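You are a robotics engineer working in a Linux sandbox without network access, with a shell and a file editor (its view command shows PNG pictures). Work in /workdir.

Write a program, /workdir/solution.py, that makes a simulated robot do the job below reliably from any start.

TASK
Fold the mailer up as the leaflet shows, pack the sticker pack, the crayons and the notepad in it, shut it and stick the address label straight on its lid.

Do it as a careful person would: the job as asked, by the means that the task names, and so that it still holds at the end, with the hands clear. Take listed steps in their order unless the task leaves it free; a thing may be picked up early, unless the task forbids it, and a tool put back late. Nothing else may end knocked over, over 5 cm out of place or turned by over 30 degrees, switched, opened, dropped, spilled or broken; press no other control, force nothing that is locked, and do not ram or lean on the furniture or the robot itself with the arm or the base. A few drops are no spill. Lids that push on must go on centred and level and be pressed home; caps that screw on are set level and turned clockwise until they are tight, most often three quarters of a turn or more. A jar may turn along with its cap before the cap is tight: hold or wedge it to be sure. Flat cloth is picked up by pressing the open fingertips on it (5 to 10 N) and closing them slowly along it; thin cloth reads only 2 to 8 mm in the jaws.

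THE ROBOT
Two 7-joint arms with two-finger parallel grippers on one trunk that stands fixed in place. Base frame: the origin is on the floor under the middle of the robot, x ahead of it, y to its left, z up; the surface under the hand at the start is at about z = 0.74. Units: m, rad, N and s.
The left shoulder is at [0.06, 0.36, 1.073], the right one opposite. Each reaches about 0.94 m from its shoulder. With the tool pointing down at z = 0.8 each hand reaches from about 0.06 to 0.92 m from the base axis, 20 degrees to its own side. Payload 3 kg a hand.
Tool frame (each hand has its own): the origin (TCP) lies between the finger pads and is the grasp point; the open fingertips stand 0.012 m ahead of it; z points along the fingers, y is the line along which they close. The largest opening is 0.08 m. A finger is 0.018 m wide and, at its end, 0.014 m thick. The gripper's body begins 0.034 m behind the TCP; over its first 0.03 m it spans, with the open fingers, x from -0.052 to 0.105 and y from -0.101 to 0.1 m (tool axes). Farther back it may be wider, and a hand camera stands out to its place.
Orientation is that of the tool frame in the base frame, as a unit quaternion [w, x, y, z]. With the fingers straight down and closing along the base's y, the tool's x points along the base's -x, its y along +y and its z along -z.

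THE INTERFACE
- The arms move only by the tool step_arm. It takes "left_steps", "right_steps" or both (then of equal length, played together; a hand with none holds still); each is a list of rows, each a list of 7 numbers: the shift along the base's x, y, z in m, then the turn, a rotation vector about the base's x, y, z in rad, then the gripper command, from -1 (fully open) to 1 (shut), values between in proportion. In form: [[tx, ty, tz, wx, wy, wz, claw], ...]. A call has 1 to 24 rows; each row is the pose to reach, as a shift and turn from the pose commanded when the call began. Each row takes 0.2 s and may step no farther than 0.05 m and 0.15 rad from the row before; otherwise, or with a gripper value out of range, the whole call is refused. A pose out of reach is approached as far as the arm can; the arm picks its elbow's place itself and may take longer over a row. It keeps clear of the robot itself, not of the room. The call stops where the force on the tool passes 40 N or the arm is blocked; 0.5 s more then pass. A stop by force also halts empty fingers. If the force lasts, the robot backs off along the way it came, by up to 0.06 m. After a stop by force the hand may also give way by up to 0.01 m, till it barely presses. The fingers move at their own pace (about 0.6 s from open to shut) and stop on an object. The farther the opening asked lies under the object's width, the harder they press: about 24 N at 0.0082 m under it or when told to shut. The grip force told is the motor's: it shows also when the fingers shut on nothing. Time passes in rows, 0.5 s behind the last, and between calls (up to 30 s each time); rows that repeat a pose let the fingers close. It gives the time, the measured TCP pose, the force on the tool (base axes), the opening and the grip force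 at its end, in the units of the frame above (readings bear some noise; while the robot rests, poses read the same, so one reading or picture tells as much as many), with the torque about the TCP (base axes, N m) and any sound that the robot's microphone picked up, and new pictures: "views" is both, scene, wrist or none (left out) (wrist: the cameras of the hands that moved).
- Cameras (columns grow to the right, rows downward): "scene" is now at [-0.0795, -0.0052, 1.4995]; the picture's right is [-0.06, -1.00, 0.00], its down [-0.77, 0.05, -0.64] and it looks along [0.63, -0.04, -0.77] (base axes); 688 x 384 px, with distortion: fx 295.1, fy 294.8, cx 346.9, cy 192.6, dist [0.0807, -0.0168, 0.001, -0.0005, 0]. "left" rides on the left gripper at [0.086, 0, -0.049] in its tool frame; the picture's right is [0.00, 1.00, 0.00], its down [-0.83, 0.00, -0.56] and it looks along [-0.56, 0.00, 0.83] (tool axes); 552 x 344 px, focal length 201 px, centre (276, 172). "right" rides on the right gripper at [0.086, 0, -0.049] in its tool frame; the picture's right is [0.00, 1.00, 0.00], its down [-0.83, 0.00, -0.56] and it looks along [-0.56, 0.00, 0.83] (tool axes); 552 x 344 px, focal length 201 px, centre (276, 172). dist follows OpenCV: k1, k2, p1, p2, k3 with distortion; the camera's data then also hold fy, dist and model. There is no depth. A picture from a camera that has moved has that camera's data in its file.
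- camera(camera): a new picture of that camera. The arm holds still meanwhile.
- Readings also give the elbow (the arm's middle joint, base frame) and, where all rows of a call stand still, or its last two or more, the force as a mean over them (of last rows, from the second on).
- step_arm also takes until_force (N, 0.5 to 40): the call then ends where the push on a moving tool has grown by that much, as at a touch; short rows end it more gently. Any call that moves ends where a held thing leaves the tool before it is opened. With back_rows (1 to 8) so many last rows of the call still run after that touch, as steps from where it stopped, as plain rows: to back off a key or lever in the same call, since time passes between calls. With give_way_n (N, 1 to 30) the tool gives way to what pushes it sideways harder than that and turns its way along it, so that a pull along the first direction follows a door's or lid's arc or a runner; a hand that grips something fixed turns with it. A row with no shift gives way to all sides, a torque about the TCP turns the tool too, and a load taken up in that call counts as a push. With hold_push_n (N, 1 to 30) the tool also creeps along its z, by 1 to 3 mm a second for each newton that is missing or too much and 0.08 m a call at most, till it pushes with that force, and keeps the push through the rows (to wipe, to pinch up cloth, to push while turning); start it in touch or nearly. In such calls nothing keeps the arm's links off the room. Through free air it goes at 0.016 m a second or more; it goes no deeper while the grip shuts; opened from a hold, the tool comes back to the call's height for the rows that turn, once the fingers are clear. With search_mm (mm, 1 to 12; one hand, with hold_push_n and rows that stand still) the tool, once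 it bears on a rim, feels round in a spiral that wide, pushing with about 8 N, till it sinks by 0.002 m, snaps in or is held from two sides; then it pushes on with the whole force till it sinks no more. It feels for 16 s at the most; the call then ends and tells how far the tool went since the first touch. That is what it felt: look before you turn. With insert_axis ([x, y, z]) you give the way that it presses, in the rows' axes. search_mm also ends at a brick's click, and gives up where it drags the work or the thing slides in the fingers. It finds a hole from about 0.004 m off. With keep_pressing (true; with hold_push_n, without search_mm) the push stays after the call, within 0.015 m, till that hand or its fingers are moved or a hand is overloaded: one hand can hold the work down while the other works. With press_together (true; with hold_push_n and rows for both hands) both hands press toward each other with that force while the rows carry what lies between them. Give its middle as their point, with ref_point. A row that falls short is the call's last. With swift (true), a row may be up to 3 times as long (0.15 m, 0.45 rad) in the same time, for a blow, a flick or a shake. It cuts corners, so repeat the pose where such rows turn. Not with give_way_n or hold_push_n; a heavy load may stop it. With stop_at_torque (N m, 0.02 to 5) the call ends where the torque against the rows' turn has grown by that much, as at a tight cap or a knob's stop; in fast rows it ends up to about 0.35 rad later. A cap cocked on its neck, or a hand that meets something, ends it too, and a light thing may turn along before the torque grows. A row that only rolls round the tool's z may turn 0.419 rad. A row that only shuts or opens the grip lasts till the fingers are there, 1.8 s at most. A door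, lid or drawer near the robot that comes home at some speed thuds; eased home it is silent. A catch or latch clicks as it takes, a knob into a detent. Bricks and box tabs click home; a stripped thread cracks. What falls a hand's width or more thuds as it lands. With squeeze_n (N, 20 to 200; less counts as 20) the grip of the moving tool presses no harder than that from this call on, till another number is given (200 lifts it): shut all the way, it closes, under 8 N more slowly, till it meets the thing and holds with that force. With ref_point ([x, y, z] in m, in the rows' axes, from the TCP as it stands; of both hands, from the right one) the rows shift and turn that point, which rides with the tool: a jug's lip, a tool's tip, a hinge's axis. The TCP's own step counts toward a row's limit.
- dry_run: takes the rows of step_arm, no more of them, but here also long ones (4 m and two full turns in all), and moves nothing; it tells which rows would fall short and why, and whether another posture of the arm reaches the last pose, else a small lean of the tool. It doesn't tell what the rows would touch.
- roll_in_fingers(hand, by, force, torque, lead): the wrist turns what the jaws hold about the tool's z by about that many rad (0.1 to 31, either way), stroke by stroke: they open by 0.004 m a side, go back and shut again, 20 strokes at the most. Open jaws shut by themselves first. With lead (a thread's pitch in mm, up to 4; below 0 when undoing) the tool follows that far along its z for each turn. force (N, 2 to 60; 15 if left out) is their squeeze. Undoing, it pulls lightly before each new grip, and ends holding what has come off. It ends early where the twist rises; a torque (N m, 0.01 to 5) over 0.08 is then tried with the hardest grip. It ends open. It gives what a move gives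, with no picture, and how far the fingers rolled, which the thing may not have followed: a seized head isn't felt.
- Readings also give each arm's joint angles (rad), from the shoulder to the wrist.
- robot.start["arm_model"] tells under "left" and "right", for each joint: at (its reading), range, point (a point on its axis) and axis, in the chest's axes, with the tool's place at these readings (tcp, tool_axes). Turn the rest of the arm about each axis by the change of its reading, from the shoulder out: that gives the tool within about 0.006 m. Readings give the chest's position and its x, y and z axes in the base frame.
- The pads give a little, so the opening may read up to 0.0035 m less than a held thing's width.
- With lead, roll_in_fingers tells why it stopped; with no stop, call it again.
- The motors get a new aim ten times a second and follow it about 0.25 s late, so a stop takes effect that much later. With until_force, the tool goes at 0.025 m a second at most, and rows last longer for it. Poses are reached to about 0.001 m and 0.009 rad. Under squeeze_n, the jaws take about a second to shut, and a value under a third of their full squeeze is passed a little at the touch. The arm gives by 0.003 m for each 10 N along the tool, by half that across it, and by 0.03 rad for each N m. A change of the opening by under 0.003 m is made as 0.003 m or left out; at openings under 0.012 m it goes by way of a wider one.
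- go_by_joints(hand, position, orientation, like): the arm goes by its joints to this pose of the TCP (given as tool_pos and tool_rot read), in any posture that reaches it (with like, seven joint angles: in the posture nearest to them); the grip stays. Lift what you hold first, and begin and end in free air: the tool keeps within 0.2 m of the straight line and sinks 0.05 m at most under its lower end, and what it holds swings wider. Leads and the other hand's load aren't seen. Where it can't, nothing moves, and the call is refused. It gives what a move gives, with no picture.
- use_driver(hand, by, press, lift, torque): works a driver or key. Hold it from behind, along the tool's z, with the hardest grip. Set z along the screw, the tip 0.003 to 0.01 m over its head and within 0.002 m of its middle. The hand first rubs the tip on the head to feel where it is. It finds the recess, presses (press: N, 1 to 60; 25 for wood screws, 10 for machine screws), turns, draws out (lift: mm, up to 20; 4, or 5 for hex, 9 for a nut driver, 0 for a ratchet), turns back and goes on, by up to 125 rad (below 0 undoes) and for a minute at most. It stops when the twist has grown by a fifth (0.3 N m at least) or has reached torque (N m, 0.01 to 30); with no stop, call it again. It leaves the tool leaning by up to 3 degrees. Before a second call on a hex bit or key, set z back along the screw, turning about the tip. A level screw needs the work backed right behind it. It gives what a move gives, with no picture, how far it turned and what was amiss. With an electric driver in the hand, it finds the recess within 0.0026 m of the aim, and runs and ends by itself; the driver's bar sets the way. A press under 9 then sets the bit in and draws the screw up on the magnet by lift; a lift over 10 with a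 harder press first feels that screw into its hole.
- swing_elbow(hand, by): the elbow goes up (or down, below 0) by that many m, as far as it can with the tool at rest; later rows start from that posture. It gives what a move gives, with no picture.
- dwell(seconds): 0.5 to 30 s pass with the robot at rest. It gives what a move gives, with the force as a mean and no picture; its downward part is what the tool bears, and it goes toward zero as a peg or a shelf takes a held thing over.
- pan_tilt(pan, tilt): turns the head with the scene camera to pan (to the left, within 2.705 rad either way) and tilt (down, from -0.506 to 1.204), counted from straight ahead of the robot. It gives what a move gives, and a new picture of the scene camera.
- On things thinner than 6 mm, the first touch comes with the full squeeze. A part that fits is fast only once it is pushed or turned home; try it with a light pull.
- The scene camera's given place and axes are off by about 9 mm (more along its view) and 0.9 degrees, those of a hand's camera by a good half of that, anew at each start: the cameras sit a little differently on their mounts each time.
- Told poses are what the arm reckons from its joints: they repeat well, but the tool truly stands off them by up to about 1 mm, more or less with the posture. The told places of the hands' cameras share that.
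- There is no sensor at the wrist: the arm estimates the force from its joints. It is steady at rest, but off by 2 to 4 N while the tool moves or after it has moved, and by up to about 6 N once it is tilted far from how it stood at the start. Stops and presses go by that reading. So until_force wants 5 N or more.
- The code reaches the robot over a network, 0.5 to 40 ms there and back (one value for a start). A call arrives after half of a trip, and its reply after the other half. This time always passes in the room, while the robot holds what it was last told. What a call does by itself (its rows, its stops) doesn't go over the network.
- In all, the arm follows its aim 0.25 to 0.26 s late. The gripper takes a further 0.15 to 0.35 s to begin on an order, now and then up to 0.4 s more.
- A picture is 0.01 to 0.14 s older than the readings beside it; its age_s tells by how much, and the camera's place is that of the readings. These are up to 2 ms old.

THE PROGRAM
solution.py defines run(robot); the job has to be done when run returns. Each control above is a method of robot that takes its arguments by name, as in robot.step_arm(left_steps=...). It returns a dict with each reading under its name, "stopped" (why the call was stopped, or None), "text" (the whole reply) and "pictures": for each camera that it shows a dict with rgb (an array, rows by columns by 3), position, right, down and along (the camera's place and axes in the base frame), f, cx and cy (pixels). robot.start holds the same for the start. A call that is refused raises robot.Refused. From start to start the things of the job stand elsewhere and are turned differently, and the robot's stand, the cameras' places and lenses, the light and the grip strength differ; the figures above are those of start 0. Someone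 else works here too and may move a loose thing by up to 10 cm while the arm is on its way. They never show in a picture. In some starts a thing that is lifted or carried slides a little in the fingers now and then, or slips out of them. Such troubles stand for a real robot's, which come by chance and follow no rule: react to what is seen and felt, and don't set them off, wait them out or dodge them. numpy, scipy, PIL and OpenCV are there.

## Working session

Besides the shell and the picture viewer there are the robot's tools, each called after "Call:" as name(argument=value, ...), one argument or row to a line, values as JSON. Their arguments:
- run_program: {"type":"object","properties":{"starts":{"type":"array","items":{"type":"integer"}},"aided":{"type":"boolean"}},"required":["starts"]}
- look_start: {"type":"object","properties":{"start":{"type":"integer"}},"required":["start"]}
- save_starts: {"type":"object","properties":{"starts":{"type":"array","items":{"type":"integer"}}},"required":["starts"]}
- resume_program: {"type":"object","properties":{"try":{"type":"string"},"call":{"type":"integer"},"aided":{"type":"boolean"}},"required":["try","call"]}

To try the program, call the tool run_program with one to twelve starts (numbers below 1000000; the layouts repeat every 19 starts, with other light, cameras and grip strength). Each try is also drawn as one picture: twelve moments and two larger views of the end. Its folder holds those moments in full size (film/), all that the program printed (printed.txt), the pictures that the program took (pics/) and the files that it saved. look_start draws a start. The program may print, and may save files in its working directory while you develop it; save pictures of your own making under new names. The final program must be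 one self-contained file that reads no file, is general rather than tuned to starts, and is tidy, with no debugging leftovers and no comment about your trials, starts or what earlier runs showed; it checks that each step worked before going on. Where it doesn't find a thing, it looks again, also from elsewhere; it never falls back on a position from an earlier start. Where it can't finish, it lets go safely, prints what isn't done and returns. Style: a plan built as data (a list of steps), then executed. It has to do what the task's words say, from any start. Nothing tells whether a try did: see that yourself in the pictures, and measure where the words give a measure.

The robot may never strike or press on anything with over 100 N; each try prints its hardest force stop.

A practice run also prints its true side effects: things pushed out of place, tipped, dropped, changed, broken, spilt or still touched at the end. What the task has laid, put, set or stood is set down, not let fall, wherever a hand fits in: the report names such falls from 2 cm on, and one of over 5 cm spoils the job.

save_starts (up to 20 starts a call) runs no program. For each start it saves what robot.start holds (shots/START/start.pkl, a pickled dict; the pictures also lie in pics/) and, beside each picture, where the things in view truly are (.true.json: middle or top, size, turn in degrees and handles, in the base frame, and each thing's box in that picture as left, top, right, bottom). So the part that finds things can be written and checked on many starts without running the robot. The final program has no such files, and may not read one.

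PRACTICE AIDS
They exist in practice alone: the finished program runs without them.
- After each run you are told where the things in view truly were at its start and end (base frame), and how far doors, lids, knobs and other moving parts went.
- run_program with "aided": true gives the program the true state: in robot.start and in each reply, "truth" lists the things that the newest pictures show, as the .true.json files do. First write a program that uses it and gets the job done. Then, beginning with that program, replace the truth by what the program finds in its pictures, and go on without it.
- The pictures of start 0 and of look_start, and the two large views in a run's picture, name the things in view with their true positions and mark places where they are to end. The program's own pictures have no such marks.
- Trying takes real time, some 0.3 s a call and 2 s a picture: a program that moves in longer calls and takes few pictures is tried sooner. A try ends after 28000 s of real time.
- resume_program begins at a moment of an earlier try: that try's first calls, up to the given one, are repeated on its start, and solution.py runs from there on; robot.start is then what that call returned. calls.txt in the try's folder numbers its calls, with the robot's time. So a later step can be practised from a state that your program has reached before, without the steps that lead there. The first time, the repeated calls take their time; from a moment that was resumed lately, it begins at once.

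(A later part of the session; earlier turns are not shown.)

```bash
cd /workdir && cat src/e_job.py
```

```text
# ---------------------------------------------------------------- the job

SET_TIME = 25.0             # s that a crease is held over-bent, so that it stays folded
LABEL_POSTURE = (-0.7, 0.3, 0.3, 2.6, 1.7, 0.95, -0.7)
LID_TOP = 62.0
LABEL_ASIDE = 17.0          # mm that the leaflet shows the label right of the lid's middle
SHELF_ROOM = [(-302, -60, 222, 288, OVER_TRAY), (-178, -122, 222, 275, LOW)]
LID_ROOM = [(60, 284, 228, 298, OVER_TRAY), (158, 245, 225, 297, LOW), (120, 185, 145, 200, OVER_TRAY),
            (-335, -135, -25, 25, OVER_TRAY), (-225, -155, -105, 105, OVER_TRAY)]
HOLD_ROOM = [(-268, -90, -170, 45, OVER_TRAY), (-236, -180, -90, -35, LOW)]
EARS_ROOM = [(200, 268, -30, 100, LOW), (150, 305, -120, 100, OVER_TRAY), (100, 180, 100, 168, OVER_TRAY), (180, 290, 100, 170, OVER_FEEDER)]
SIDE_ROOM = [(100, 222, -60, 60, LOW), (200, 308, -75, -5, LOW), (200, 348, -78, 0, OVER_TRAY), (180, 240, -165, -78, OVER_TRAY),
             (40, 330, 60, 195, OVER_FEEDER)]
SHUT_ROOM = [(-300, 300, -85, -30, OVER_TRAY), (-35, 35, 60, 200, LOW), (-50, 50, 200, 260, OVER_FEEDER)]


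class Job(Bench):
    """The steps of the job, and the checks on them."""

    def require(self, bends):
        """Looks at the mailer and makes sure that these creases are bent at least so far."""
        self.locate(*bends)
        self.unsure.clear()
        for name, least in bends.items():
            if self.bends[name] < least:
                raise Trouble(f"the {name} stands at only {self.bends[name]:.0f} degrees")

    # -- the back wall

    def lid_shelf(self, angle, aside=0.0):
        """The pose of the open left hand whose lower finger carries the tuck flap, with the back wall bent by `angle`."""
        at = np.array([58 + aside, 59, -20]) + 205 * turn((1, 0, 0), angle)[:, 1]
        return self.mailer.of("left").pose(at, attitude(BEHIND, 48, OUTWARD), WIDEST, (0, -WIDEST / 2, FINGERTIP))

    def lid_pusher(self, hand, angle, aside=0.0, slack=0.0):
        """The pose of a finger behind the lid, with the back wall bent by `angle`."""
        radius = np.interp(angle, [90, 135], [200, 120])
        axes = attitude(BEHIND, np.interp(angle, [90, 135], [42, 22]), np.interp(angle, [80, 125], [0, 90]))
        _, along, normal = turn((1, 0, 0), angle).T
        at = np.array([np.interp(angle, [80, 115], [58, 0]) + aside, 59, 1.5]) + radius * along - (1.5 + slack) * normal
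        return self.mailer.of(hand).pose(at, axes, point=leading_corner(axes, normal))

    def make_room_for_walls(self):
        def crowding(places):
            room = np.max([self.clearance(places, LID_ROOM, hand) for hand in HANDS], axis=0)
            return self.cramp(places, "left") ** 2 / 60 - 4 * np.minimum(room, 22)
        self.bring_to_edge(BLANK + SHELF_ROOM, crowding)

    def start_back_wall(self):
        """Tips the blank over the table's edge, gets a finger under the lid and bends it up far enough to reach under later."""
        self.make_room_for_walls()
        arms, shelf = self.arms, self.lid_shelf
        tipper, on_base = (self.mailer.pose(at, attitude(BEHIND)) for at in ((-25, -113, 0), (0, -25, CARD)))
        self.approach({"right": [raised(on_base, 140), raised(tipper, 90)], "left": [raised(shelf(17, 38), 70)]})
        arms.move({"right": [raised(tipper, 9)], "left": [shelf(17, 38)]})
        arms.go("right", raised(tipper, -4), pace=3, rest=2)
        arms.go("left", shelf(17), pace=12)
        arms.go("right", raised(tipper, 20), pace=5)
        arms.go("right", raised(on_base, 40))
        self.press("right", on_base, 15)
        arms.go("left", *map(shelf, span(17, 60, 8)), pace=20, rest=2)
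        self.expect({"back wall": 22})
        arms.go("left", *map(shelf, span(60, 21, 8)), shelf(21, 100), pace=20)
        arms.move({"left": [raised(shelf(21, 100), 90)], "right": [raised(on_base, 120)]})

    def raise_back_wall(self):
        arms, rest = self.arms, self.bends["back wall"]
        hand = max(("right", "left"), key=lambda hand: min(self.clearance(self.place(), LID_ROOM, hand)[0], 20))
        helper, pusher = OTHER[hand], partial(self.lid_pusher, hand)
        lean = 20 * (helper == "right")     # upright so near its shoulder, that wrist would be in the lid's way
        holder = self.mailer.of(helper).pose((188, 0, CARD), attitude(OUTWARD, lean, OUTWARD), 70, (9 * (lean > 0), 0, FINGERTIP))
        self.approach({helper: [raised(holder, 120)]})
        self.press(helper, holder, 16)
        beside = pusher(rest, 47, 24)
        arms.go(hand, raised(beside, 110), beside)
        arms.go(hand, pusher(rest, 0, 24), pace=12)
        self.expect({"base": 0, "back wall": 84, "lid": 9})
        arms.go(hand, *map(pusher, span(rest, 154, 6)), pace=20)
        arms.wait(SET_TIME)
        arms.go(hand, *map(pusher, span(154, 82, 6)), pace=25)
        arms.move({hand: [pusher(82, 120)], helper: [raised(holder, 110)]})

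    # -- the front wall

    def wall_pusher(self, angle, slack=0.0):
        """The pose of a left finger under the front wall, bent by `angle`."""
        along, normal = (np.array([0, -np.cos(a), np.sin(a)]) for a in np.radians([angle, angle + 90]))
        axes = attitude(AHEAD, np.interp(angle, [0, 20], [30, 43]), BEHIND)
        at = np.array([35, -58, 1.5]) - (1.5 + slack) * normal
        at += 58 * along + 10 * axes[:, 2] if angle < 45 else 46 * along
        return self.mailer.of("left").pose(at, axes, point=leading_corner(axes, normal))

    def raise_front_wall(self):
        self.make_room_for_walls()
        arms, pusher = self.arms, self.wall_pusher
        holder = self.mailer.pose((25, 15, CARD), attitude(BEHIND, 42, AHEAD), point=(-9, 0, FINGERTIP))
        under = pusher(-1, 2)
        before = shifted(under, -12 * self.mailer.axes[:, 1])
        self.approach({"left": [raised(before, 70)], "right": [raised(holder, 100)]})
        arms.move({"left": [before, under], "right": [raised(holder, 30)]})
        self.press("right", holder, 16)
        self.expect({"front wall": 80})
        arms.go("left", *map(pusher, span(0, 143, 10)), pace=12)
        arms.wait(SET_TIME)
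        arms.go("left", *[pusher(angle, 2) for angle in span(143, 70, 10)], pace=20)
        clear = {"left": raised(pusher(70, 10), 90), "right": raised(holder, 130)}
        arms.move({hand: [pose, self.aside(hand, pose, 70, 20)] for hand, pose in clear.items()})

    # -- the ears

    def front_ear_pusher(self, hand, angle, slack=0.0):
        """The pose of a finger behind the front ear, bent by `angle`."""
        axes, normal = attitude(np.interp(angle, [40, 100], [-55, -75]), 8, -30), heading(angle + 90)
        at = (94.8, -59, 36) + np.interp(angle, [0, 60], [50, 42]) * heading(angle) - (CARD / 2 + slack) * normal
        return self.mailer.of(hand).pose(at, axes, point=leading_corner(axes, normal))

    def back_ear_pusher(self, hand, angle, slack=0.0):
        """The pose of a hand astride the back ear, bent by `angle`; it keeps in front of the lid."""
        camera, toward, gap = (np.interp(angle, [10, 40, 55, 70, 125, 150], values) for values in
                               ([12, -3, -35, -62, -85, -88], [12, 0, -18, -38, -45, -55], [70, 48, 34, 30, 30, 4]))
        axes, normal = attitude(camera, np.interp(angle, [110, 150], [30, 24]), toward), heading(-angle - 90)
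        hinge = (94.8, np.interp(angle, [60, 130], [60, 65]), 28)       # the back wall gives way
        at = hinge + np.interp(angle, [30, 85, 128], [46, 33, 47]) * heading(-angle) - (CARD / 2 + slack) * normal
        return self.mailer.of(hand).pose(at, axes, gap, (leading_corner(axes, normal)[0], -gap / 2, FINGERTIP))

    def fold_ears(self, hand):
        self.take_hold(OTHER[hand], lean=35)
        self.carry(self.work_place(EARS_ROOM + HOLD_ROOM, hand, FLAPS + BOX))
        for name, action in ((hand + " back ear", self.fold_back_ear), (hand + " front ear", self.fold_front_ear)):
            if self.bends.get(name, 0) < 70:
                self.expect({name: 84})
                action(hand)

    def fold_back_ear(self, hand):
        arms, pusher = self.arms, self.back_ear_pusher
        astride = pusher(hand, 0, 12 + 58 / np.tan(np.radians(np.clip(self.bends["back wall"], 68, 90))))
        above = raised(astride, 62)
        arms.go(hand, self.aside(hand, above, 40), above, astride)
        arms.go(hand, *[pusher(hand, angle) for angle in span(0, 163, 12)], pace=12, rest=3, may_stop=True)
        clear = pusher(hand, 78, 10)
        arms.go(hand, *[pusher(hand, angle, 3) for angle in span(163, 85, 15)], clear, drawn_back(clear, 50), pace=20)
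        arms.go(hand, shifted(arms.aim[hand], self.mailer.of(hand).axes @ (70, -20, 60)))
        self.park()

    def fold_front_ear(self, hand):
        arms, pusher = self.arms, self.front_ear_pusher
        arms.go(hand, raised(pusher(hand, 0, 14), 70), pusher(hand, 0, 14))
        arms.go(hand, *[pusher(hand, angle) for angle in span(0, 150, 15)], pace=12, rest=3)
        clear = pusher(hand, 68, 15)
        arms.go(hand, *[pusher(hand, angle, 3) for angle in span(150, 75, 15)], clear, raised(clear, 50), pace=20)

    # -- the sides

    def side_shelf(self, hand, tip, lean=42.0, gap=WIDEST, along=-42.0):
        """The pose of an open hand, leaning outward, with the outer finger's tip at `tip` (X, height)."""
        return self.mailer.of(hand).pose((tip[0], along, tip[1]), attitude(BEHIND, lean, OUTWARD), gap, (0, -gap / 2, FINGERTIP))

    def side_pusher(self, hand, angle):
        """The pose of the outer finger just above the outer wall, bent by `angle`."""
        tip = (98.3, 0) + 58 * heading(angle)[:2] + 27 * heading(angle + 36)[:2]
        return self.side_shelf(hand, tip, *(np.interp(angle, [25, 85], v) for v in ([42, 22], [WIDEST, 55], [-30, -5])))

    def roller(self, hand, pad, height, gap):
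        """The pose with the inner finger's pad at X = `pad` and its tip at that height."""
        return self.mailer.of(hand).pose((pad, -6, height), attitude(BEHIND), gap, (0, gap / 2, FINGERTIP))

    def fold_side(self, hand):
        first = self.bends.get(OTHER[hand] + " outer wall", 0) < 45
        self.take_hold(OTHER[hand], lean=35 if first else 0)
        self.carry(self.work_place(SIDE_ROOM + HOLD_ROOM * first, hand, BOX + (FLAPS if first else SIDE_ROOM)[:1]))
        if self.bends.get(hand + " outer wall", 0) < 25:
            self.raise_side(hand)
        if self.bends["back wall"] < 83:
            self.square_back_wall(hand)
        self.roll_side(hand)

    def raise_side(self, hand):
        """Tips the mailer to get a finger under the side flap, and bends the outer wall up."""
        arms, helper = self.arms, OTHER[hand]
        aside = self.side_shelf(hand, (232, 14))
        arms.go(hand, raised(aside, 60))
        arms.move({hand: [aside], helper: [self.wall_grip(helper, lift=40)]}, pace=12, rest=1)
        arms.go(hand, self.side_shelf(hand, (206, 14)), pace=8)
        arms.move({helper: [self.wall_grip(helper, lift=-3)], hand: [self.side_shelf(hand, (197, 27))]}, pace=8)
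        self.expect({hand + " outer wall": 40})
        arms.go(hand, *[self.side_pusher(hand, angle) for angle in span(12, 75, 8)], pace=10, rest=1)
        arms.go(hand, *[self.side_pusher(hand, angle) for angle in span(75, 28, 8)], pace=20)

    def square_back_wall(self, hand):
        """Pushes the lid from behind, so that the back wall stands as upright as its crease allows."""
        arms = self.arms
        def behind(angle, out):
            at = (out, 59 + 195 * np.cos(np.radians(angle)), 195)
            return self.mailer.of(hand).pose(at, attitude(BEHIND, 42, OUTWARD), point=(9, 14, FINGERTIP))
        back = min(68, self.bends["back wall"] - 4)
        arms.go(hand, opened(raised(arms.aim[hand], 50), 40), behind(95, 165), behind(back, 150), behind(back, 55))
        arms.go(hand, behind(103, 55), pace=12, rest=2)
        arms.go(hand, behind(80, 55), pace=12)
        arms.go(hand, behind(80, 165))
        self.bends["back wall"] = 86

    def roll_side(self, hand):
        """Rolls the inner wall over the ears, clamps it to the outer wall and presses it till its two tabs click into their slots."""
        arms, clicks = self.arms, self.arms.clicks
        def roller(*stations, **options):
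            arms.go(hand, *[self.roller(hand, *station) for station in stations], **options)
        rolling = (102, 79, 65), (84, 68, 65), (72, 58, 65), (62, 46, 65), (60, 28, 65), (62, 20, 65)
        roller((215, 150, 30), (210, 68, 30))
        roller((165, 78, 30), (125, 84, 30), *rolling, pace=7)
        self.expect(side_bends(hand, SPRUNG))
        roller((74, 20, 28), (86, 21, 18), pace=2)
        for height in (12, 11, 10, 9):
            roller((95, 22, 0), pace=2, rest=3)
            if arms.opening(hand) < 3 * CARD + 1.5:
                roller((95, height, 0), pace=2, rest=3, may_stop=True, squeeze_n=20)
                roller((95, 19, 0), pace=4, squeeze_n=200)
            roller((86, 21, 18), rest=2)
            if arms.clicks >= clicks + 2:
                roller((86, 9, 18), pace=2, rest=2, may_stop=True)
                roller((80, 24, 30), (80, 90, 30))
                break
        else:
            roller(*reversed(rolling), pace=12)
            if not self.attempt:
                raise Trouble("the tabs have not both clicked in")
        self.bends.update({hand + " front ear": 90, hand + " back ear": 90, **side_bends(hand, LATCHED)})
        roller((200, 140, 60))

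    # -- packing

    def make_room_to_pack(self):
        """Stands the box where the arm passes its open lid on the way to the tray."""
        def crowding(places):
            items = np.array([item.origin[:2] for item in self.items.values()]) - places[:, None, :2]
            left = -(items * np.stack([np.cos(np.radians(places[:, 2:])), np.sin(np.radians(places[:, 2:]))], -1)).sum(-1)
            return 1500 * np.maximum(0.28 - left.min(1), 0)
        self.take_hold("left", lean=0)
        self.carry(self.work_place([(-160, 160, -35, 35, OVER_TRAY)], "right", BOX, ["left"], crowding))
        self.let_go()

    @staticmethod
    def item_grip(frame, at, gap):
        return frame.pose(at, attitude(BEHIND, 10, BEHIND), gap)

    def pick_item(self, name):
        arms, item = self.arms, ITEMS[name]
        width = item.size[0]
        self.seek_item(name, self.look("left", "scene"))
        for _ in range(3):
            top = Frame(self.items[name].origin, wrap(self.items[name].yaw + 115, 180) - 115)
            arms.go("left", self.item_grip(top, (0, 0, 110), width + 14), rest=1)
            self.seek_item(name, self.look("left"))
            if np.linalg.norm(top.local(self.items[name].origin)) < 20:
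                break
        top = Frame(self.items[name].origin, top.yaw + wrap(self.items[name].yaw - top.yaw, 180))
        arms.go("left", self.item_grip(top, (0, 0, 25), width + 14))
        arms.go("left", self.item_grip(top, (0, 0, -8), width + 14), pace=10)
        if abs(arms.grip("left", width - 10) - width) > 5:
            raise Trouble(f"the {name} is not between the fingers")
        self.loads["left"] = name, arms.aim["left"]
        arms.go("left", raised(arms.aim["left"], 30), pace=15)

    def pack(self, name, x, floor):
        """Lays an item into the box at that X, on what is `floor` mm high there."""
        arms, (width, _, height) = self.arms, ITEMS[name].size
        if "left" not in self.loads:
            self.pick_item(name)
        def at(*point, gap=width - 10):
            return self.item_grip(self.mailer, point, gap)
        self.approach({"left": [at(-260, -50, 45), at(-165, -50, 45)]})
        arms.go("left", at(-160, -50, 82), at(x, -30, 82), at(x, -4, 78))
        arms.go("left", at(x, 0, 62), at(x, 2, floor + height - 7.5), pace=8)
        if abs(arms.opening("left") - width) > 5:
            raise Trouble(f"the {name} has slipped out of the fingers")
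        arms.grip("left", width + 8)
        del self.loads["left"]
        arms.go("left", at(x, -5, 70, gap=width + 8), at(x, -45, 110, gap=width + 8))

    def require_packed(self, name):
        for view in self.look("left"):
            pixels = item_pixels(view, ITEMS[name])
            if len(pixels) < 100 or (np.abs(self.mailer.local(view.at_height(pixels.mean(0), TABLE + 0.025))[:2]) > (75, 45)).any():
                raise Trouble(f"the {name} is not seen in the box")
        self.arms.go("left", self.item_grip(self.mailer, (-260, -50, 120), WIDEST))
        self.locate()

    # -- shutting

    def make_room_to_shut(self):
        if self.clearance(self.place(), SHUT_ROOM) < 12 or any(self.cramp(self.place(), hand) > 20 for hand in HANDS):
            self.take_hold("left", lean=0)
            self.carry(self.work_place(SHUT_ROOM, "right", BOX))
            self.let_go()
            self.locate()

    def on_panel(self, name, point, bends):
        """Where a point of the flat blank lies in the formed box with these further bends."""
        axes, shift = fold({"back wall": 90, **bends})[name]
        return axes @ np.array(point, float) + shift

    def flap_grip(self, hand, lid, flap=0.0, gap=0.0):
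        """The pose of a hand that pinches the tuck flap, with the lid and the flap bent so far."""
        at = self.on_panel("tuck flap", (40, 258, CARD / 2), {"lid": lid, "tuck flap": flap})
        return self.mailer.of(hand).pose(at, attitude(OUTWARD, lid + flap, BEHIND), gap)

    def hold_lid(self, hand):
        """Pinches the tuck flap and leans on it: the box is too light to stay where it is by itself."""
        arms, astride = self.arms, self.flap_grip(hand, self.bends["lid"], gap=50)
        self.approach({hand: [raised(arms.aim[hand], 70), drawn_back(astride, 50)]})
        arms.go(hand, astride, pace=20)
        if not 1.0 < arms.grip(hand, 0) < 8.0:
            raise Trouble("the tuck flap is not between the fingers")
        arms.go(hand, raised(arms.aim[hand], -2.5))

    def wing_pusher(self, hand, angle, slack=0.0):
        """The pose of an open hand whose inner finger is behind a lid wing, bent by `angle`."""
        axes = attitude(BEHIND, 30, np.interp(angle, [0, 100], [-10, -38]))
        at = self.on_panel("right lid wing", (125, 192, -slack), {"lid": self.bends["lid"], "right lid wing": angle})
        return self.mailer.of(hand).pose(at, axes, WIDEST, (leading_corner(axes, heading(-angle - 90))[0], WIDEST / 2 + 14, FINGERTIP))

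    def fold_wing(self, hand):
        arms, helper, pusher = self.arms, OTHER[hand], partial(self.wing_pusher, hand)
        self.hold_lid(helper)
        behind = pusher(min(self.bends.get(hand + " lid wing", 0), 60), 14)
        arms.go(hand, self.aside(hand, behind, 60, 40), self.aside(hand, behind, 30), behind)
        self.expect({hand + " lid wing": 89})
        arms.go(hand, *map(pusher, span(0, 171, 12)), pace=10, rest=3)
        clear = pusher(76, 12)
        arms.go(hand, *[pusher(angle, 3) for angle in span(171, 85, 15)], clear, self.aside(hand, clear, 60, 30), pace=20)
        arms.go(helper, raised(arms.aim[helper], 2.5))
        arms.grip(helper, 40)
        arms.go(helper, raised(arms.aim[helper], 45), raised(self.parked(helper), 70))

    def flap_cage(self, flap):
        """The pose of the open left hand with the tuck flap's edge in the corner between its palm and its front finger."""
        at = self.on_panel("tuck flap", (45, 283, CARD / 2), {"lid": -14, "tuck flap": flap})
        return self.mailer.of("left").pose(at, attitude(OUTWARD, flap / 4 - 17, BEHIND), 66, (0, 31, PALM))

    def crease_flap(self):
        """Starts the tuck flap's bend in a pinch and then pushes it end on: a push across it would only shut the lid."""
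        arms, lid = self.arms, self.bends["lid"]
        self.expect({"lid": 0, "tuck flap": 58})
        arms.go("left", *[self.flap_grip("left", lid - share * (lid + 14), 38 * share) for share in span(0, 1, 0.2)], pace=8)
        arms.grip("left", 66)
        arms.go("left", raised(self.flap_cage(12), 8), pace=10)
        arms.go("left", *map(self.flap_cage, span(12, 110, 12)), pace=5, rest=2)
        arms.go("left", *map(self.flap_cage, span(110, 56, 15)), pace=15)

    def lid_clamp(self, lid, radius, tilt, gap=61.0):
        """The pose of the left hand, tilted against the lid, whose rear fingertip lies on it `radius` mm from its hinge."""
        at = self.on_panel("lid", (45, 117.1 + radius, 0), {"lid": lid})
        return self.mailer.of("left").pose(at, attitude(OUTWARD, lid - tilt, BEHIND), gap, (0, -gap / 2, FINGERTIP))

    def shut_lid(self):
        """One finger lowers the lid while the other keeps the tuck flap bent till it is behind the front wall."""
        arms, clamp = self.arms, self.lid_clamp
        holder = self.mailer.pose((78, -59, 60), attitude(BEHIND, 12, BEHIND))
        beside = self.mailer.pose((190, -70, 130), attitude(BEHIND))
        arms.go("right", beside, drawn_back(holder, 35))
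        self.press("right", holder, 16)
        self.hold_lid("left")
        self.crease_flap()
        arms.go("left", clamp(8, 86, 55, WIDEST), pace=10, rest=1)
        arms.go("left", clamp(8, 80, 53, 76), clamp(8, 72, 47, 76), clamp(8, 62, 43, 76), pace=3, swing=0.05)
        if not arms.go("left", clamp(8, 58, 43), pace=3, rest=2, may_stop=True):    # yielding card can pass for a lost load
            arms.go("left", clamp(8, 58, 43), pace=3)
        self.expect({"lid": 88, "tuck flap": 90})
        arms.go("right", drawn_back(holder, 35), beside, self.parked("right"))
        arms.go("left", *[clamp(lid, 58, 43) for lid in span(8, 56, 8)], pace=8, swing=0.07)
        arms.go("left", clamp(65, 54, 53), pace=4, swing=0.05)
        arms.go("left", clamp(72, 55, 62), pace=4, swing=0.05)
        arms.go("left", clamp(72, 56, 62, WIDEST), rest=2)
        arms.go("left", clamp(82, 56, 72, WIDEST), clamp(94, 56, 84, WIDEST), pace=3, rest=5)
        arms.go("left", drawn_back(arms.aim["left"], 70), pace=15)

    # -- the label

    @staticmethod
    def label_grip(frame, at, gap=0.0):
        """The pose of the right hand with its pads sloping down toward the label's far end and their foremost corner at `at`."""
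        axes = turn(turn((1, 0, 0), -40) @ UP, 50) @ attitude(INWARD, 50, BEHIND)
        return frame.pose(at, axes, gap, (-9, 0, FINGERTIP))

    def peel_label(self):
        arms = self.arms
        arms.go("right", self.label.pose((0, -20, 130), attitude(BEHIND), 40), rest=2)
        self.seek_label(self.look("right"))
        grip = partial(self.label_grip, self.label)
        arms.go("right", self.label.pose((40, -70, 150), attitude(BEHIND), 40))
        arms.take_posture("right", LABEL_POSTURE, grip((0, -70, 90)))
        arms.go("right", grip((0, -70, 3), 40))
        arms.go("right", grip((0, -28, 3), 40), pace=8)
        arms.go("right", grip((0, -28, 3)), rest=4)
        self.loads["right"] = "label", arms.aim["right"]
        arms.go("right", *[grip((0, y, z)) for y, z in ((-24, 15), (-18, 35), (-5, 60), (-5, 100))], pace=4)

    def stick_label(self):
        """Lays the label on the lid from its far end on and holds it down while the fingers leave it."""
        arms = self.arms
        if "right" not in self.loads:
            self.peel_label()
        def laying(slope, gap=0.0):
            at = np.array([LABEL_ASIDE, 43, LID_TOP]) - 72 * turn((1, 0, 0), -slope)[:, 1]
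            return shifted(self.label_grip(self.mailer, at, gap), gap / 2 * self.mailer.axes @ turn((1, 0, 0), -40) @ UP)
        self.approach({"right": [self.aside("right", laying(46), 90, 70)]}, pace=25)
        arms.go("right", raised(laying(46), 25), pace=20)
        arms.go("right", *map(laying, span(46, 11, 7)), pace=3)
        holder = self.mailer.of("left").pose((10 - LABEL_ASIDE, 26, LID_TOP), attitude(OUTWARD, 27, OUTWARD), point=(9, 0, FINGERTIP))
        arms.go("left", self.aside("left", holder, 60, 70), raised(holder, 30))
        self.press("left", holder, 14)
        arms.go("right", laying(11, 7), laying(11, 14), rest=3)
        del self.loads["right"]
        away = shifted(arms.aim["right"], -45 * self.mailer.axes[:, 1])
        arms.go("right", away, pace=4)
        arms.move({"right": [self.aside("right", away, 120, 120)], "left": [raised(holder, 40)]})
        self.retire({"right": self.parked("right")})

    def smooth_label(self):
        for y in (33, 16, 0, -16, -33):
            dab = self.mailer.pose((LABEL_ASIDE, y, LID_TOP), attitude(BEHIND), 14)
            self.arms.go("left", raised(dab, 22))
            self.arms.go("left", raised(dab, 4), raised(dab, -4), raised(dab, -4), raised(dab, 12), pace=5)
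        self.arms.go("left", raised(dab, 110))

    def require_label(self):
        self.locate()
        lid = Frame(self.mailer.world((LABEL_ASIDE, 0, LID_TOP)), self.mailer.yaw)
        label = next(filter(None, (find_label(view, lid, 90) for view in self.look(*HANDS, "scene"))), None)
        if label is None or abs(wrap(label.yaw - lid.yaw, 180)) > 6:
            raise Trouble("the label is not seen straight on the lid")
```

```bash
cd /workdir && cat src/f_plan.py harness.py build.sh ed.py vt.py fl.sh lg.sh
```

```text
    # -- troubles

    def back_off(self):
        """Takes the hands clear of everything, with whatever they still carry, and looks at the mailer afresh."""
        arms = self.arms
        for hand in [hand for hand in self.loads if hand == "left" and arms.opening(hand) < ITEMS[self.loads[hand][0]].size[0] - 6]:
            del self.loads[hand]
        for hand in self.free_hands():
            if arms.tip(hand)[2] < TABLE + 0.19:
                if hand not in self.loads and arms.aim[hand].gap < 30:
                    arms.grip(hand, 30, may_stop=True)
                arms.go(hand, drawn_back(arms.aim[hand], 90), pace=20, may_stop=True)
        if self.holder:
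            self.let_go()
        self.park()
        if self.room:
            self.locate(*self.unsure)

    def put_down(self):
        """Sets what the hands carry back where they took it."""
        for hand, (_, pose) in self.loads.items():
            self.arms.go(hand, raised(pose, 80), raised(pose, 1), pace=20, may_stop=True)
            self.arms.grip(hand, pose.gap + 24)
            self.arms.go(hand, drawn_back(self.arms.aim[hand], 80))


# ---------------------------------------------------------------- the plan

Step = namedtuple("Step", "what action check")
TRIES = 3


def call(method, *arguments):
    return lambda job: method(job, *arguments)


PLAN = [
    Step("find the things on the table", Job.survey, None),
    Step("lift the lid off the table", Job.start_back_wall, call(Job.require, {"back wall": 14})),
    Step("fold up the front wall", Job.raise_front_wall, call(Job.require, {"front wall": 66})),
    Step("fold up the back wall", Job.raise_back_wall, call(Job.require, {"back wall": 74})),
    *[Step(f"fold in the {hand} ears", call(Job.fold_ears, hand), call(Job.require, {hand + " back ear": 66, hand + " front ear": 66}))
      for hand in ("right", "left")],
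    *[Step(f"roll the {hand} side over the ears", call(Job.fold_side, hand), call(Job.require, {hand + " outer wall": 78}))
      for hand in ("left", "right")],
    Step("stand the box clear of the tray", Job.make_room_to_pack, Job.locate),
    *[Step(f"pack the {name}", call(Job.pack, name, x, floor), call(Job.require_packed, name))
      for name, x, floor in (("sticker pack", 40, CARD), ("crayons", -40, CARD), ("notepad", 40, CARD + 17))],
    Step("stand the box clear for shutting", Job.make_room_to_shut, None),
    *[Step(f"fold in the {hand} wing", call(Job.fold_wing, hand), call(Job.require, {hand + " lid wing": 78})) for hand in HANDS],
    Step("shut the lid", Job.shut_lid, call(Job.require, {"lid": 84})),
    Step("stick the label on the lid", Job.stick_label, None),
    Step("press the label down", Job.smooth_label, Job.require_label),
]


def execute(job, plan):
    """Runs the steps in order, each with its check, and gives those that are left undone."""
    for number, step in enumerate(plan):
        for job.attempt in range(TRIES):
            try:
                if job.attempt:
                    job.back_off()
                step.action(job)
                if step.check:
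                    step.check(job)
                break
            except (Trouble, job.robot.Refused) as trouble:
                print(f"{step.what}: {trouble}")
        else:
            return plan[number:]
    return []


def run(robot):
    job = Job(robot)
    undone = execute(job, PLAN)
    for ending in (job.back_off, job.put_down) if undone else ():
        try:
            ending()
        except (Trouble, robot.Refused) as trouble:
            print(f"letting go: {trouble}")
    print("Not done: " + "; ".join(step.what for step in undone) if undone else "The mailer is packed, shut and labelled.")


# ================================================================ PRACTICE HARNESS
import pickle, zlib, base64, time, traceback
_f=lambda v:','.join(f'{x:.0f}' for x in v)
_ab=lambda n:''.join(w[0] for w in n.split()).upper()+('n' if 'inner' in n else '')
class Counting:
    def __init__(s,robot,job,n): s._r=robot; s.n=n; s._job=job; s.start=robot.start; s.Refused=robot.Refused
    def __getattr__(s,k):
        f=getattr(s._r,k)
        def g(**a):
            try: r=f(**a)
            except s._r.Refused as e: s._job.log('REFUSED',k,str(e)[:300]); raise
            s.n+=1; s._job.logcall(k,a,r); return r
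        return g
class Logged(Job):
    soft=True; watch={}; stepno=0; busy=False
    KEEP=('gains','unsure','mounts','bends','edge','items','label','mailer','holder','lean','loads')
    def __init__(s,robot,state=None):
        s.logf=open('log.txt','w'); s.fullf=open('full.txt','w'); s.T={}; s.fresh={}; s.t=0
        st=pickle.loads(zlib.decompress(base64.b64decode(state))) if state else None
        c=Counting(robot,s,st['n'] if st else 0)
        if st: c.start={**st['start'],**{k:v for k,v in robot.start.items()}}
        Job.__init__(s,c)
        if st:
            un=lambda v:Frame(*v[1:]) if isinstance(v,tuple) and len(v) and isinstance(v[0],str) and v[0]=='F' else Pose(*v[1:]) if isinstance(v,tuple) and len(v) and isinstance(v[0],str) and v[0]=='P' else {k:un(x) for k,x in v.items()} if isinstance(v,dict) else tuple(map(un,v)) if isinstance(v,tuple) else v
            for k,v in st['job'].items(): setattr(s,k,un(v))
            s.arms.aim=un(st['aim']); s.room=Room.__new__(Room); s.room.gaps=[g.astype(float) for g in st['gaps']]
    def dump(s,name):
        pk=lambda v:('F',v.origin.tolist(),v.yaw,v.side) if isinstance(v,Frame) else ('P',*v) if isinstance(v,Pose) else {k:pk(x) for k,x in v.items()} if isinstance(v,dict) else tuple(map(pk,v)) if isinstance(v,tuple) else v
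        if s.room: open(name,'wb').write(zlib.compress(pickle.dumps(dict(n=s.robot.n,job={k:pk(getattr(s,k)) for k in s.KEEP if hasattr(s,k)},aim=pk(s.arms.aim),gaps=[np.clip(g,-120,120).astype(np.int8) for g in s.room.gaps],start={k:v for k,v in s.robot.start.items() if k not in('pictures','truth')}))))
    def log(s,*a): print(*a,file=s.logf,flush=True); print(*a,file=s.fullf,flush=True)
    def state(s,r):
        m=s.mailer; o=[]
        for h in HANDS:
            ax=Rotation.from_quat(np.roll(r[h+'_tool_rot'],-1)).as_matrix()
            o.append(f"{h[0]} {_f(m.local(np.array(r[h+'_tool_pos'])+ax[:,2]*.012))} F {_f(np.array(r[h+'_wrist_force'])@m.axes)} o{1000*r[h+'_opening']:.1f}"+(f" g{r[h+'_grip_force']:.0f}" if r[h+'_grip_force']>2 else ''))
        return ' | '.join(o)
    def logcall(s,k,a,r):
        T=r.get('truth') or []
        if isinstance(T,dict): T=T.get('things',T)
        if k=='camera':
            for t in T: s.T[t['name']]=s.fresh[t['name']]=t
        if k in('camera','dry_run') or 'left_tool_pos' not in r: return
        s.t=r['time']; t=r.get('text','')
        extra=[l for l in t.split('\n') if l.strip() and not l.startswith(('time','left_','right_','chest','head pan','stopped','stops so far')) and 'joints allow' not in l and 'icture' not in l]
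        if k in('swing_elbow','go_by_joints','pan_tilt'): extra=[]
        fr=sys._getframe(2); names=[]
        while fr and len(names)<2:
            if 'Job' in fr.f_code.co_qualname or 'Bench' in fr.f_code.co_qualname: names.append(f'{fr.f_code.co_name}:{fr.f_lineno}')
            fr=fr.f_back
        line=f"{s.robot.n} t={s.t:.0f} {'' if k=='step_arm' else k+' '}{names[0] if names else ''} {s.state(r)} {(r.get('stopped') or '')[:90]} {' '.join(extra)[:160]}"
        big=max(np.linalg.norm(r[h+'_wrist_force']) for h in HANDS)>30
        if extra or r.get('stopped') or big: s.log(line)
        else: print(line,file=s.fullf,flush=True)
        print('      q',*[np.round(r[h+'_joint angles'],1) for h in HANDS],file=s.fullf)
        if k=='step_arm' and not s.busy and (cams:=next((s.watch[w] for w in (s.stepno,*[n.split(':')[0] for n in names]) if w in s.watch),None)):
            s.busy=True; s.fresh={}
            for c in cams: s.robot.camera(camera=c)
            print('      #',s.robot.n,s.truth(),file=s.fullf,flush=True); s.busy=False
    def truth(s):
        o=[]; F=s.mailer
        if 'mailer' in s.fresh:
            m=s.fresh['mailer']; F=Frame([*m['centre'][:2],.74],m['yaw']); o.append(f"M[{_f(s.mailer.local(m['centre']))} y{wrap(m['yaw']-s.mailer.yaw):.1f} t{m['tilt']}]")
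        if 'mailer back wall' not in s.fresh:
            for n in ('mailer lid','mailer left back ear','mailer right back ear'):
                if n in s.fresh and 'pivot' in s.fresh[n]:
                    p=F.local(s.fresh[n]['pivot']); o.append(f"bw~{np.degrees(np.arctan2(p[2]-1.5,p[1]-59)):.0f}"); break
        for n,t in sorted(s.fresh.items()):
            if 'now' in t and abs(t['now'])>2 and not (s.stepno>8 and abs(t['now']-90)<4 and 'lid' not in n and 'tuck' not in n): o.append(f"{_ab(n[7:])}={t['now']:.0f}")
            elif n in (*ITEMS,'address label') and 'centre' in t and (np.abs(F.local(t['centre'])[:2])<(130,100)).all(): o.append(f"{n[:4]}[{_f(F.local(t['centre']))} y{wrap(t.get('yaw',0)-F.yaw,180):.0f} t{t.get('tilt')}]")
        return ' '.join(o)
    def look(s,*c): s.fresh={}; return Job.look(s,*c)
    def _match(s,*a):
        r=Job._match(s,*a); s.shares.append(round(float(r[2]),2)); return r
    def locate(s,*g):
        s.shares=[]
        try: Job.locate(s,*g)
        except Trouble as e:
            s.log('  LOCATE FAILED',e,s.shares,s.truth())
            if not(s.soft and 'mailer' in s.fresh and 'clearly' in str(e)): raise
            m=s.fresh['mailer']; s.mailer=Frame([*m['centre'][:2],.74],m['yaw']); s.bends.update({n[7:]:t['now'] for n,t in s.fresh.items() if 'now' in t})
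        s.log(f"  #{s.robot.n} t={s.t:.0f} at {s.mailer.origin[0]:.3f},{s.mailer.origin[1]:.3f},{wrap(s.mailer.yaw+90):.0f} {s.shares}",' '.join(f'{_ab(n)}:{s.bends[n]:.0f}' for n in dict.fromkeys([*g,'back wall','lid','base']) if s.bends.get(n)),'||',s.truth())
    def require(s,names):
        try: Job.require(s,names)
        except Trouble as e:
            tr=[s.fresh.get('mailer '+n,{}).get('now') for n in names]
            if not(s.soft and 'only' in str(e) and all(v is not None and v>=least for v,least in zip(tr,names.values()))): raise
            s.log('  FALSE ALARM',e); s.bends.update(zip(names,tr))
    def require_packed(s,name):
        try: Job.require_packed(s,name)
        except Trouble as e:
            t=s.fresh.get(name)
            if not(s.soft and 'in the box' in str(e) and t and (np.abs(s.mailer.local(t['centre'])[:2])<(75,45)).all()): raise
            s.log('  FALSE ALARM',e); s.arms.go("left", s.item_grip(s.mailer, (-260, -50, 120), WIDEST)); s.locate()
    def seek_item(s,name,views=()):
        Job.seek_item(s,name,views); t=s.T.get(name)
        if t and s.stepno: s.log(f"  {name} err {_f(s.items[name].local(t['centre']))} y{wrap(t['yaw']-90-s.items[name].yaw,180):.0f}")
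    def seek_label(s,views=()):
        Job.seek_label(s,views); t=s.T.get('address label')
        if t: s.log(f"  label err {np.round(s.label.local(t['centre']),1)} y{wrap(t['yaw']-s.label.yaw,180):.1f}")
import sys
def practise(robot,first=0,last=99,state=None,watch={},soft=True,tries=2,plan=None):
    global TRIES
    TRIES=tries; job=Logged(robot,state); job.watch=watch; job.soft=soft
    def marked(k,step):
        def action(j):
            j.stepno=k; j.log(f'== {k} {step.what} (call {j.robot.n}, t={j.t:.0f}{", AGAIN" if j.attempt else ""})')
            if not j.attempt: j.dump(f'state{k:02d}.pkl')
            guard(step.action,j)
        def guard(f,j):
            try: f(j)
            except Trouble as e: j.log('  TROUBLE',e); raise
        def check(j):
            if step.check:
                j.dump(f'state{k:02d}c.pkl'); guard(step.check,j)
        return step._replace(action=action,check=check)
    try: undone=execute(job,[marked(k,p) for k,p in enumerate(plan or PLAN)][first:last+1])
    except Exception: job.log(traceback.format_exc()); raise
    job.log('END',f'call {job.robot.n} t={job.t:.0f}',[u.what for u in undone][:1]); job.dump('stateEND.pkl')
    return job
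#!/bin/bash
# build.sh                      -> final program
# build.sh 'python args' [state.pkl] -> practice build: practise(robot, args)
cd /workdir; cat src/[a-f]_*.py > solution.py
if [ -n "$1" ]; then
  python3 - "$1" "$2" <<'PY'
import sys,re,base64
src=open('solution.py').read()
h=open('harness.py').read()
# let the plan's steps dispatch to the logging subclass
src=src.replace("return lambda job: method(job, *arguments)","return lambda job: getattr(job, method.__name__)(*arguments)").replace(", Job.locate)",", call(Job.locate))")
st=repr(base64.b64encode(open(sys.argv[2],'rb').read()).decode()) if sys.argv[2] else 'None'
extra=open('probe.py').read() if 'plan=' in sys.argv[1] else ''
open('solution.py','w').write(src+h+extra+f"\nSTATE={st}\ndef run(robot):\n    practise(robot,state=STATE,{sys.argv[1]})\n")
if sys.argv[2]:
    import pickle,zlib; print('resume at call',pickle.loads(zlib.decompress(open(sys.argv[2],'rb').read()))['n'])
PY
fi
python3 -m py_compile solution.py && wc -l solution.py
A,B,C,D,E,F=('src/'+n for n in('a_core.py','b_model.py','c_eyes.py','d_bench.py','e_job.py','f_plan.py'))
def sub(f,a,b,n=1):
    s=open(f).read(); assert s.count(a)>=1,(f,a); assert n==0 or s.count(a)==n,(f,a,s.count(a)); open(f,'w').write(s.replace(a,b))
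exec(open('offline.py').read())
import time,os,viz
def pics_of(run):
    run=run if run.startswith('runs/') else glob.glob(f'runs/{run}*')[0]
    calls=[int(l.split()[0]) for l in open(run+'/calls.txt') if l.split()[-1] in('camera','pan_tilt')]
    files=[f for f in sorted(glob.glob(run+'/pics/*.png'),key=lambda f:int(os.path.basename(f).split('_')[0])) if not os.path.basename(f).startswith('000')]
    return list(zip(calls[len(calls)-len(files):],files))
def views_of(run,first=1,last=9999,mounts=None,cams=CAMERAS,gains=None):
    out=[]; G=gains or {c:white_balance(viz.loadpic(next(f for n,f in pics_of(run) if c in os.path.basename(f))[:-4])) for c in cams}
    for n,f in pics_of(run):
        c=os.path.basename(f)[:-4].split('_')[1]
        if first<=n<=last and c in cams: v=View(c,viz.loadpic(f[:-4]),(mounts or {}).get(c,np.zeros(6)),G[c]); v.n=n; out.append(v)
    return out
def draw(views,frame,bends,cols=4,scale=1,out='tmp/a.png',extra=None):
    ims=[]
    for v in views:
        S=3; im=cv2.resize(np.clip(v.rgb,0,255).astype(np.uint8)[:,:,::-1],None,fx=S,fy=S,interpolation=cv2.INTER_CUBIC)
        P=lambda p:tuple(int(x) for x in np.clip((p+.5)*S-.5,-9999,9999))
        if frame:
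            o=Outline(v,frame,bends,3); px=v.project(place_points(frame,fold(bends),o.numbers,o.points))
            for p,d in zip(px,o.offsets): cv2.circle(im,P(p),2,(0,160,0) if abs(d)<1.2 else (255,0,0),-1)
        for p in (v.project(np.array(extra)) if extra is not None else ()): cv2.circle(im,P(p),3,(0,0,255),-1)
        if v.camera=='scene':
            c=np.array(P(v.project(frame.world((0,60,60)) if frame else np.array([.5,0,.74])))); c=np.clip(c-(414,258),0,None); im=im[c[1]:c[1]+516,c[0]:c[0]+828]
        else: im=im[::-1,::-1]
        ims.append(cv2.resize(im,(int(552*scale),int(344*scale)),interpolation=cv2.INTER_AREA))
    while len(ims)%cols: ims.append(np.zeros_like(ims[0]))
    cv2.imwrite(out,np.vstack([np.hstack(ims[i:i+cols]) for i in range(0,len(ims),cols)]))
import pickle,zlib
def state(run,name):
    st=pickle.loads(zlib.decompress(open(f'runs/{run}/state{name}.pkl','rb').read())); j=st['job']; j['mailer']=Frame(*j['mailer'][1:]); return j
#!/bin/bash
# fl.sh rundir [fromstep] [width]: full log, compact
sed -n "/^== ${2:-13} /,\$p" /workdir/runs/$1*/full.txt | grep -v '^      q' | sed -E 's/ (cray|note|stic)\[[^]]*\]//g; s/ [LR](IWn|WT)=[0-9]+//g; s/ \(the readin.*//' | awk '/^      #/{sub(/^ +# [0-9]+/,""); if($0!=last) printf "  ##%s",$0; last=$0; next}{printf "\n%s",$0}' | cut -c1-${3:-230}; echo
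#!/bin/bash
# lg.sh run [fromstep] : summary logs of all starts of a run
for d in /workdir/runs/$1*; do echo "#### $(basename $d)"; sed -n "/^== ${2:-0} /,\$p" $d/log.txt | grep -v '^  File\|^    \|^Trace' | sed 's/ (the readin.*//; s/the force on the tool passed its limit/force/; s/a move was stopped: //; s/The microphone picked up//' | cut -c1-${3:-200}; done
```

```bash
cd /workdir && ./build.sh "first=16,last=17,watch={16:('scene',),17:('scene',)},tries=1" runs/065_start0/stateEND.pkl; ls tmp | head -80; ls runs | tail -20
```

```text
resume at call 491
1576 solution.py
a.png
all.sh
b.png
blk.py
chk.py
clamp.py
d_ops_old.py
e.py
e_job_057.py
e_job_061.py
e_job_062.py
ed1.py
foot.pkl
foot.py
lay.py
m1.png
m2.png
mean.npy
mounts.pkl
o1.py
o2.py
o_a.txt
o_b.txt
outline.py
p.py
plan.py
post.py
post2.py
post3.py
s.py
s1.py
s2.py
t.py
t2.py
t3.py
t4.py
t5.py
t6.py
t7.py
tr.py
w1.py
wall.py
052_start7
053_start0
053_start11
053_start4
053_start5
054_start14
055_start7
056_start0
056_start1
056_start11
056_start14
057_start0
058_start0
059_start0
060_start0
061_start0
062_start0
063_start0
064_start0
065_start0
```

Call:
resume_program(
  try="runs/065_start0",
  call=491,
  aided=true,
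)

```text
start 0: the program ran to its end; ended at 712 s after 87 calls; force stops 0; side effects: none; picture: runs/066_start0/film.png
truly, at the start (base frame, m): mailer middle [0.471, -0.109, 0.741], turned -103.0 degrees; sticker pack middle [0.639, 0.254, 0.752], turned -17.0 degrees; mailer inside top [0.475, -0.11, 0.743], turned -103.0 degrees; crayons middle [0.662, 0.329, 0.753], turned -15.0 degrees; notepad middle [0.616, 0.176, 0.752], turned -18.0 degrees; address label middle [0.531, -0.439, 0.815], turned -89.0 degrees; order tray middle [0.64, 0.255, 0.745], turned -17.0 degrees; mailer left inner wall middle [0.516, 0.078, 0.741], turned to 0.0 degrees (shut 90.0, open 0.0); mailer right wall top middle [0.434, -0.264, 0.741], turned to 0.0 degrees (shut 90.0, open 0.0); mailer right outer wall middle [0.441, -0.233, 0.741], turned to -0.0 degrees (shut 90.0, open 0.0); mailer right back ear middle [0.527, -0.247, 0.741], turned to 0.0 degrees (shut 90.0, open 0.0); mailer right inner wall middle [0.426, -0.295, 0.741], turned to 0.0 degrees (shut 90.0, open 0.0); mailer left wall top middle [0.508, 0.047, 0.741], turned to 0.0 degrees (shut 90.0, open 0.0); mailer right front ear middle [0.358, -0.206, 0.741], turned to -0.0 degrees (shut 90.0, open 0.0); mailer right lid wing middle [0.616, -0.255, 0.741], turned to 0.0 degrees (shut 90.0, open 0.0); label feeder middle [0.572, -0.438, 0.777], turned -89.0 degrees
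truly, at the end (base frame, m): address label middle [0.471, -0.016, 0.799], turned -86.0 degrees; label feeder middle [0.573, -0.438, 0.777], turned -89.0 degrees; mailer left wall top middle [0.467, 0.097, 0.8], turned to 82.2 degrees (shut 90.0, open 0.0); mailer right wall top middle [0.475, -0.093, 0.8], turned to 83.9 degrees (shut 90.0, open 0.0); mailer left outer wall middle [0.467, 0.101, 0.771], turned to 89.6 degrees (shut 90.0, open 0.0); mailer right outer wall middle [0.475, -0.096, 0.771], turned to 89.5 degrees (shut 90.0, open 0.0); mailer left inner wall middle [0.467, 0.093, 0.772], turned to 97.0 degrees (shut 90.0, open 0.0); mailer right inner wall middle [0.475, -0.089, 0.772], turned to 95.3 degrees (shut 90.0, open 0.0); order tray middle [0.64, 0.255, 0.745], turned -17.0 degrees; mailer lid middle [0.472, 0.002, 0.797], turned to 91.5 degrees (shut 90.0, open 0.0); mailer front wall middle [0.412, 0.0, 0.77], turned to 89.3 degrees (shut 90.0, open 0.0)
truly, parts that move: mailer left inner wall turns from 90 (shut) to 0 (open) degrees: 0 at the start, 0 to 97 on the way, 97 at the end; mailer right wall top turns from 90 (shut) to 0 (open) degrees: 0 at the start, 0 to 83.9 on the way, 83.9 at the end; mailer right outer wall turns from 90 (shut) to 0 (open) degrees: -0 at the start, -0 to 89.6 on the way, 89.5 at the end; mailer right back ear turns from 90 (shut) to 0 (open) degrees: 0 at the start, 0 to 0 on the way, 0 at the end; mailer right inner wall turns from 90 (shut) to 0 (open) degrees: 0 at the start, 0 to 95.5 on the way, 95.3 at the end; mailer left wall top turns from 90 (shut) to 0 (open) degrees: 0 at the start, 0 to 82.3 on the way, 82.2 at the end; mailer right front ear turns from 90 (shut) to 0 (open) degrees: -0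 at the start, -0 to -0 on the way, -0 at the end; mailer right lid wing turns from 90 (shut) to 0 (open) degrees: 0 at the start, 0 to 89 on the way, 89 at the end
press the label down: the label is not seen straight on the lid
```

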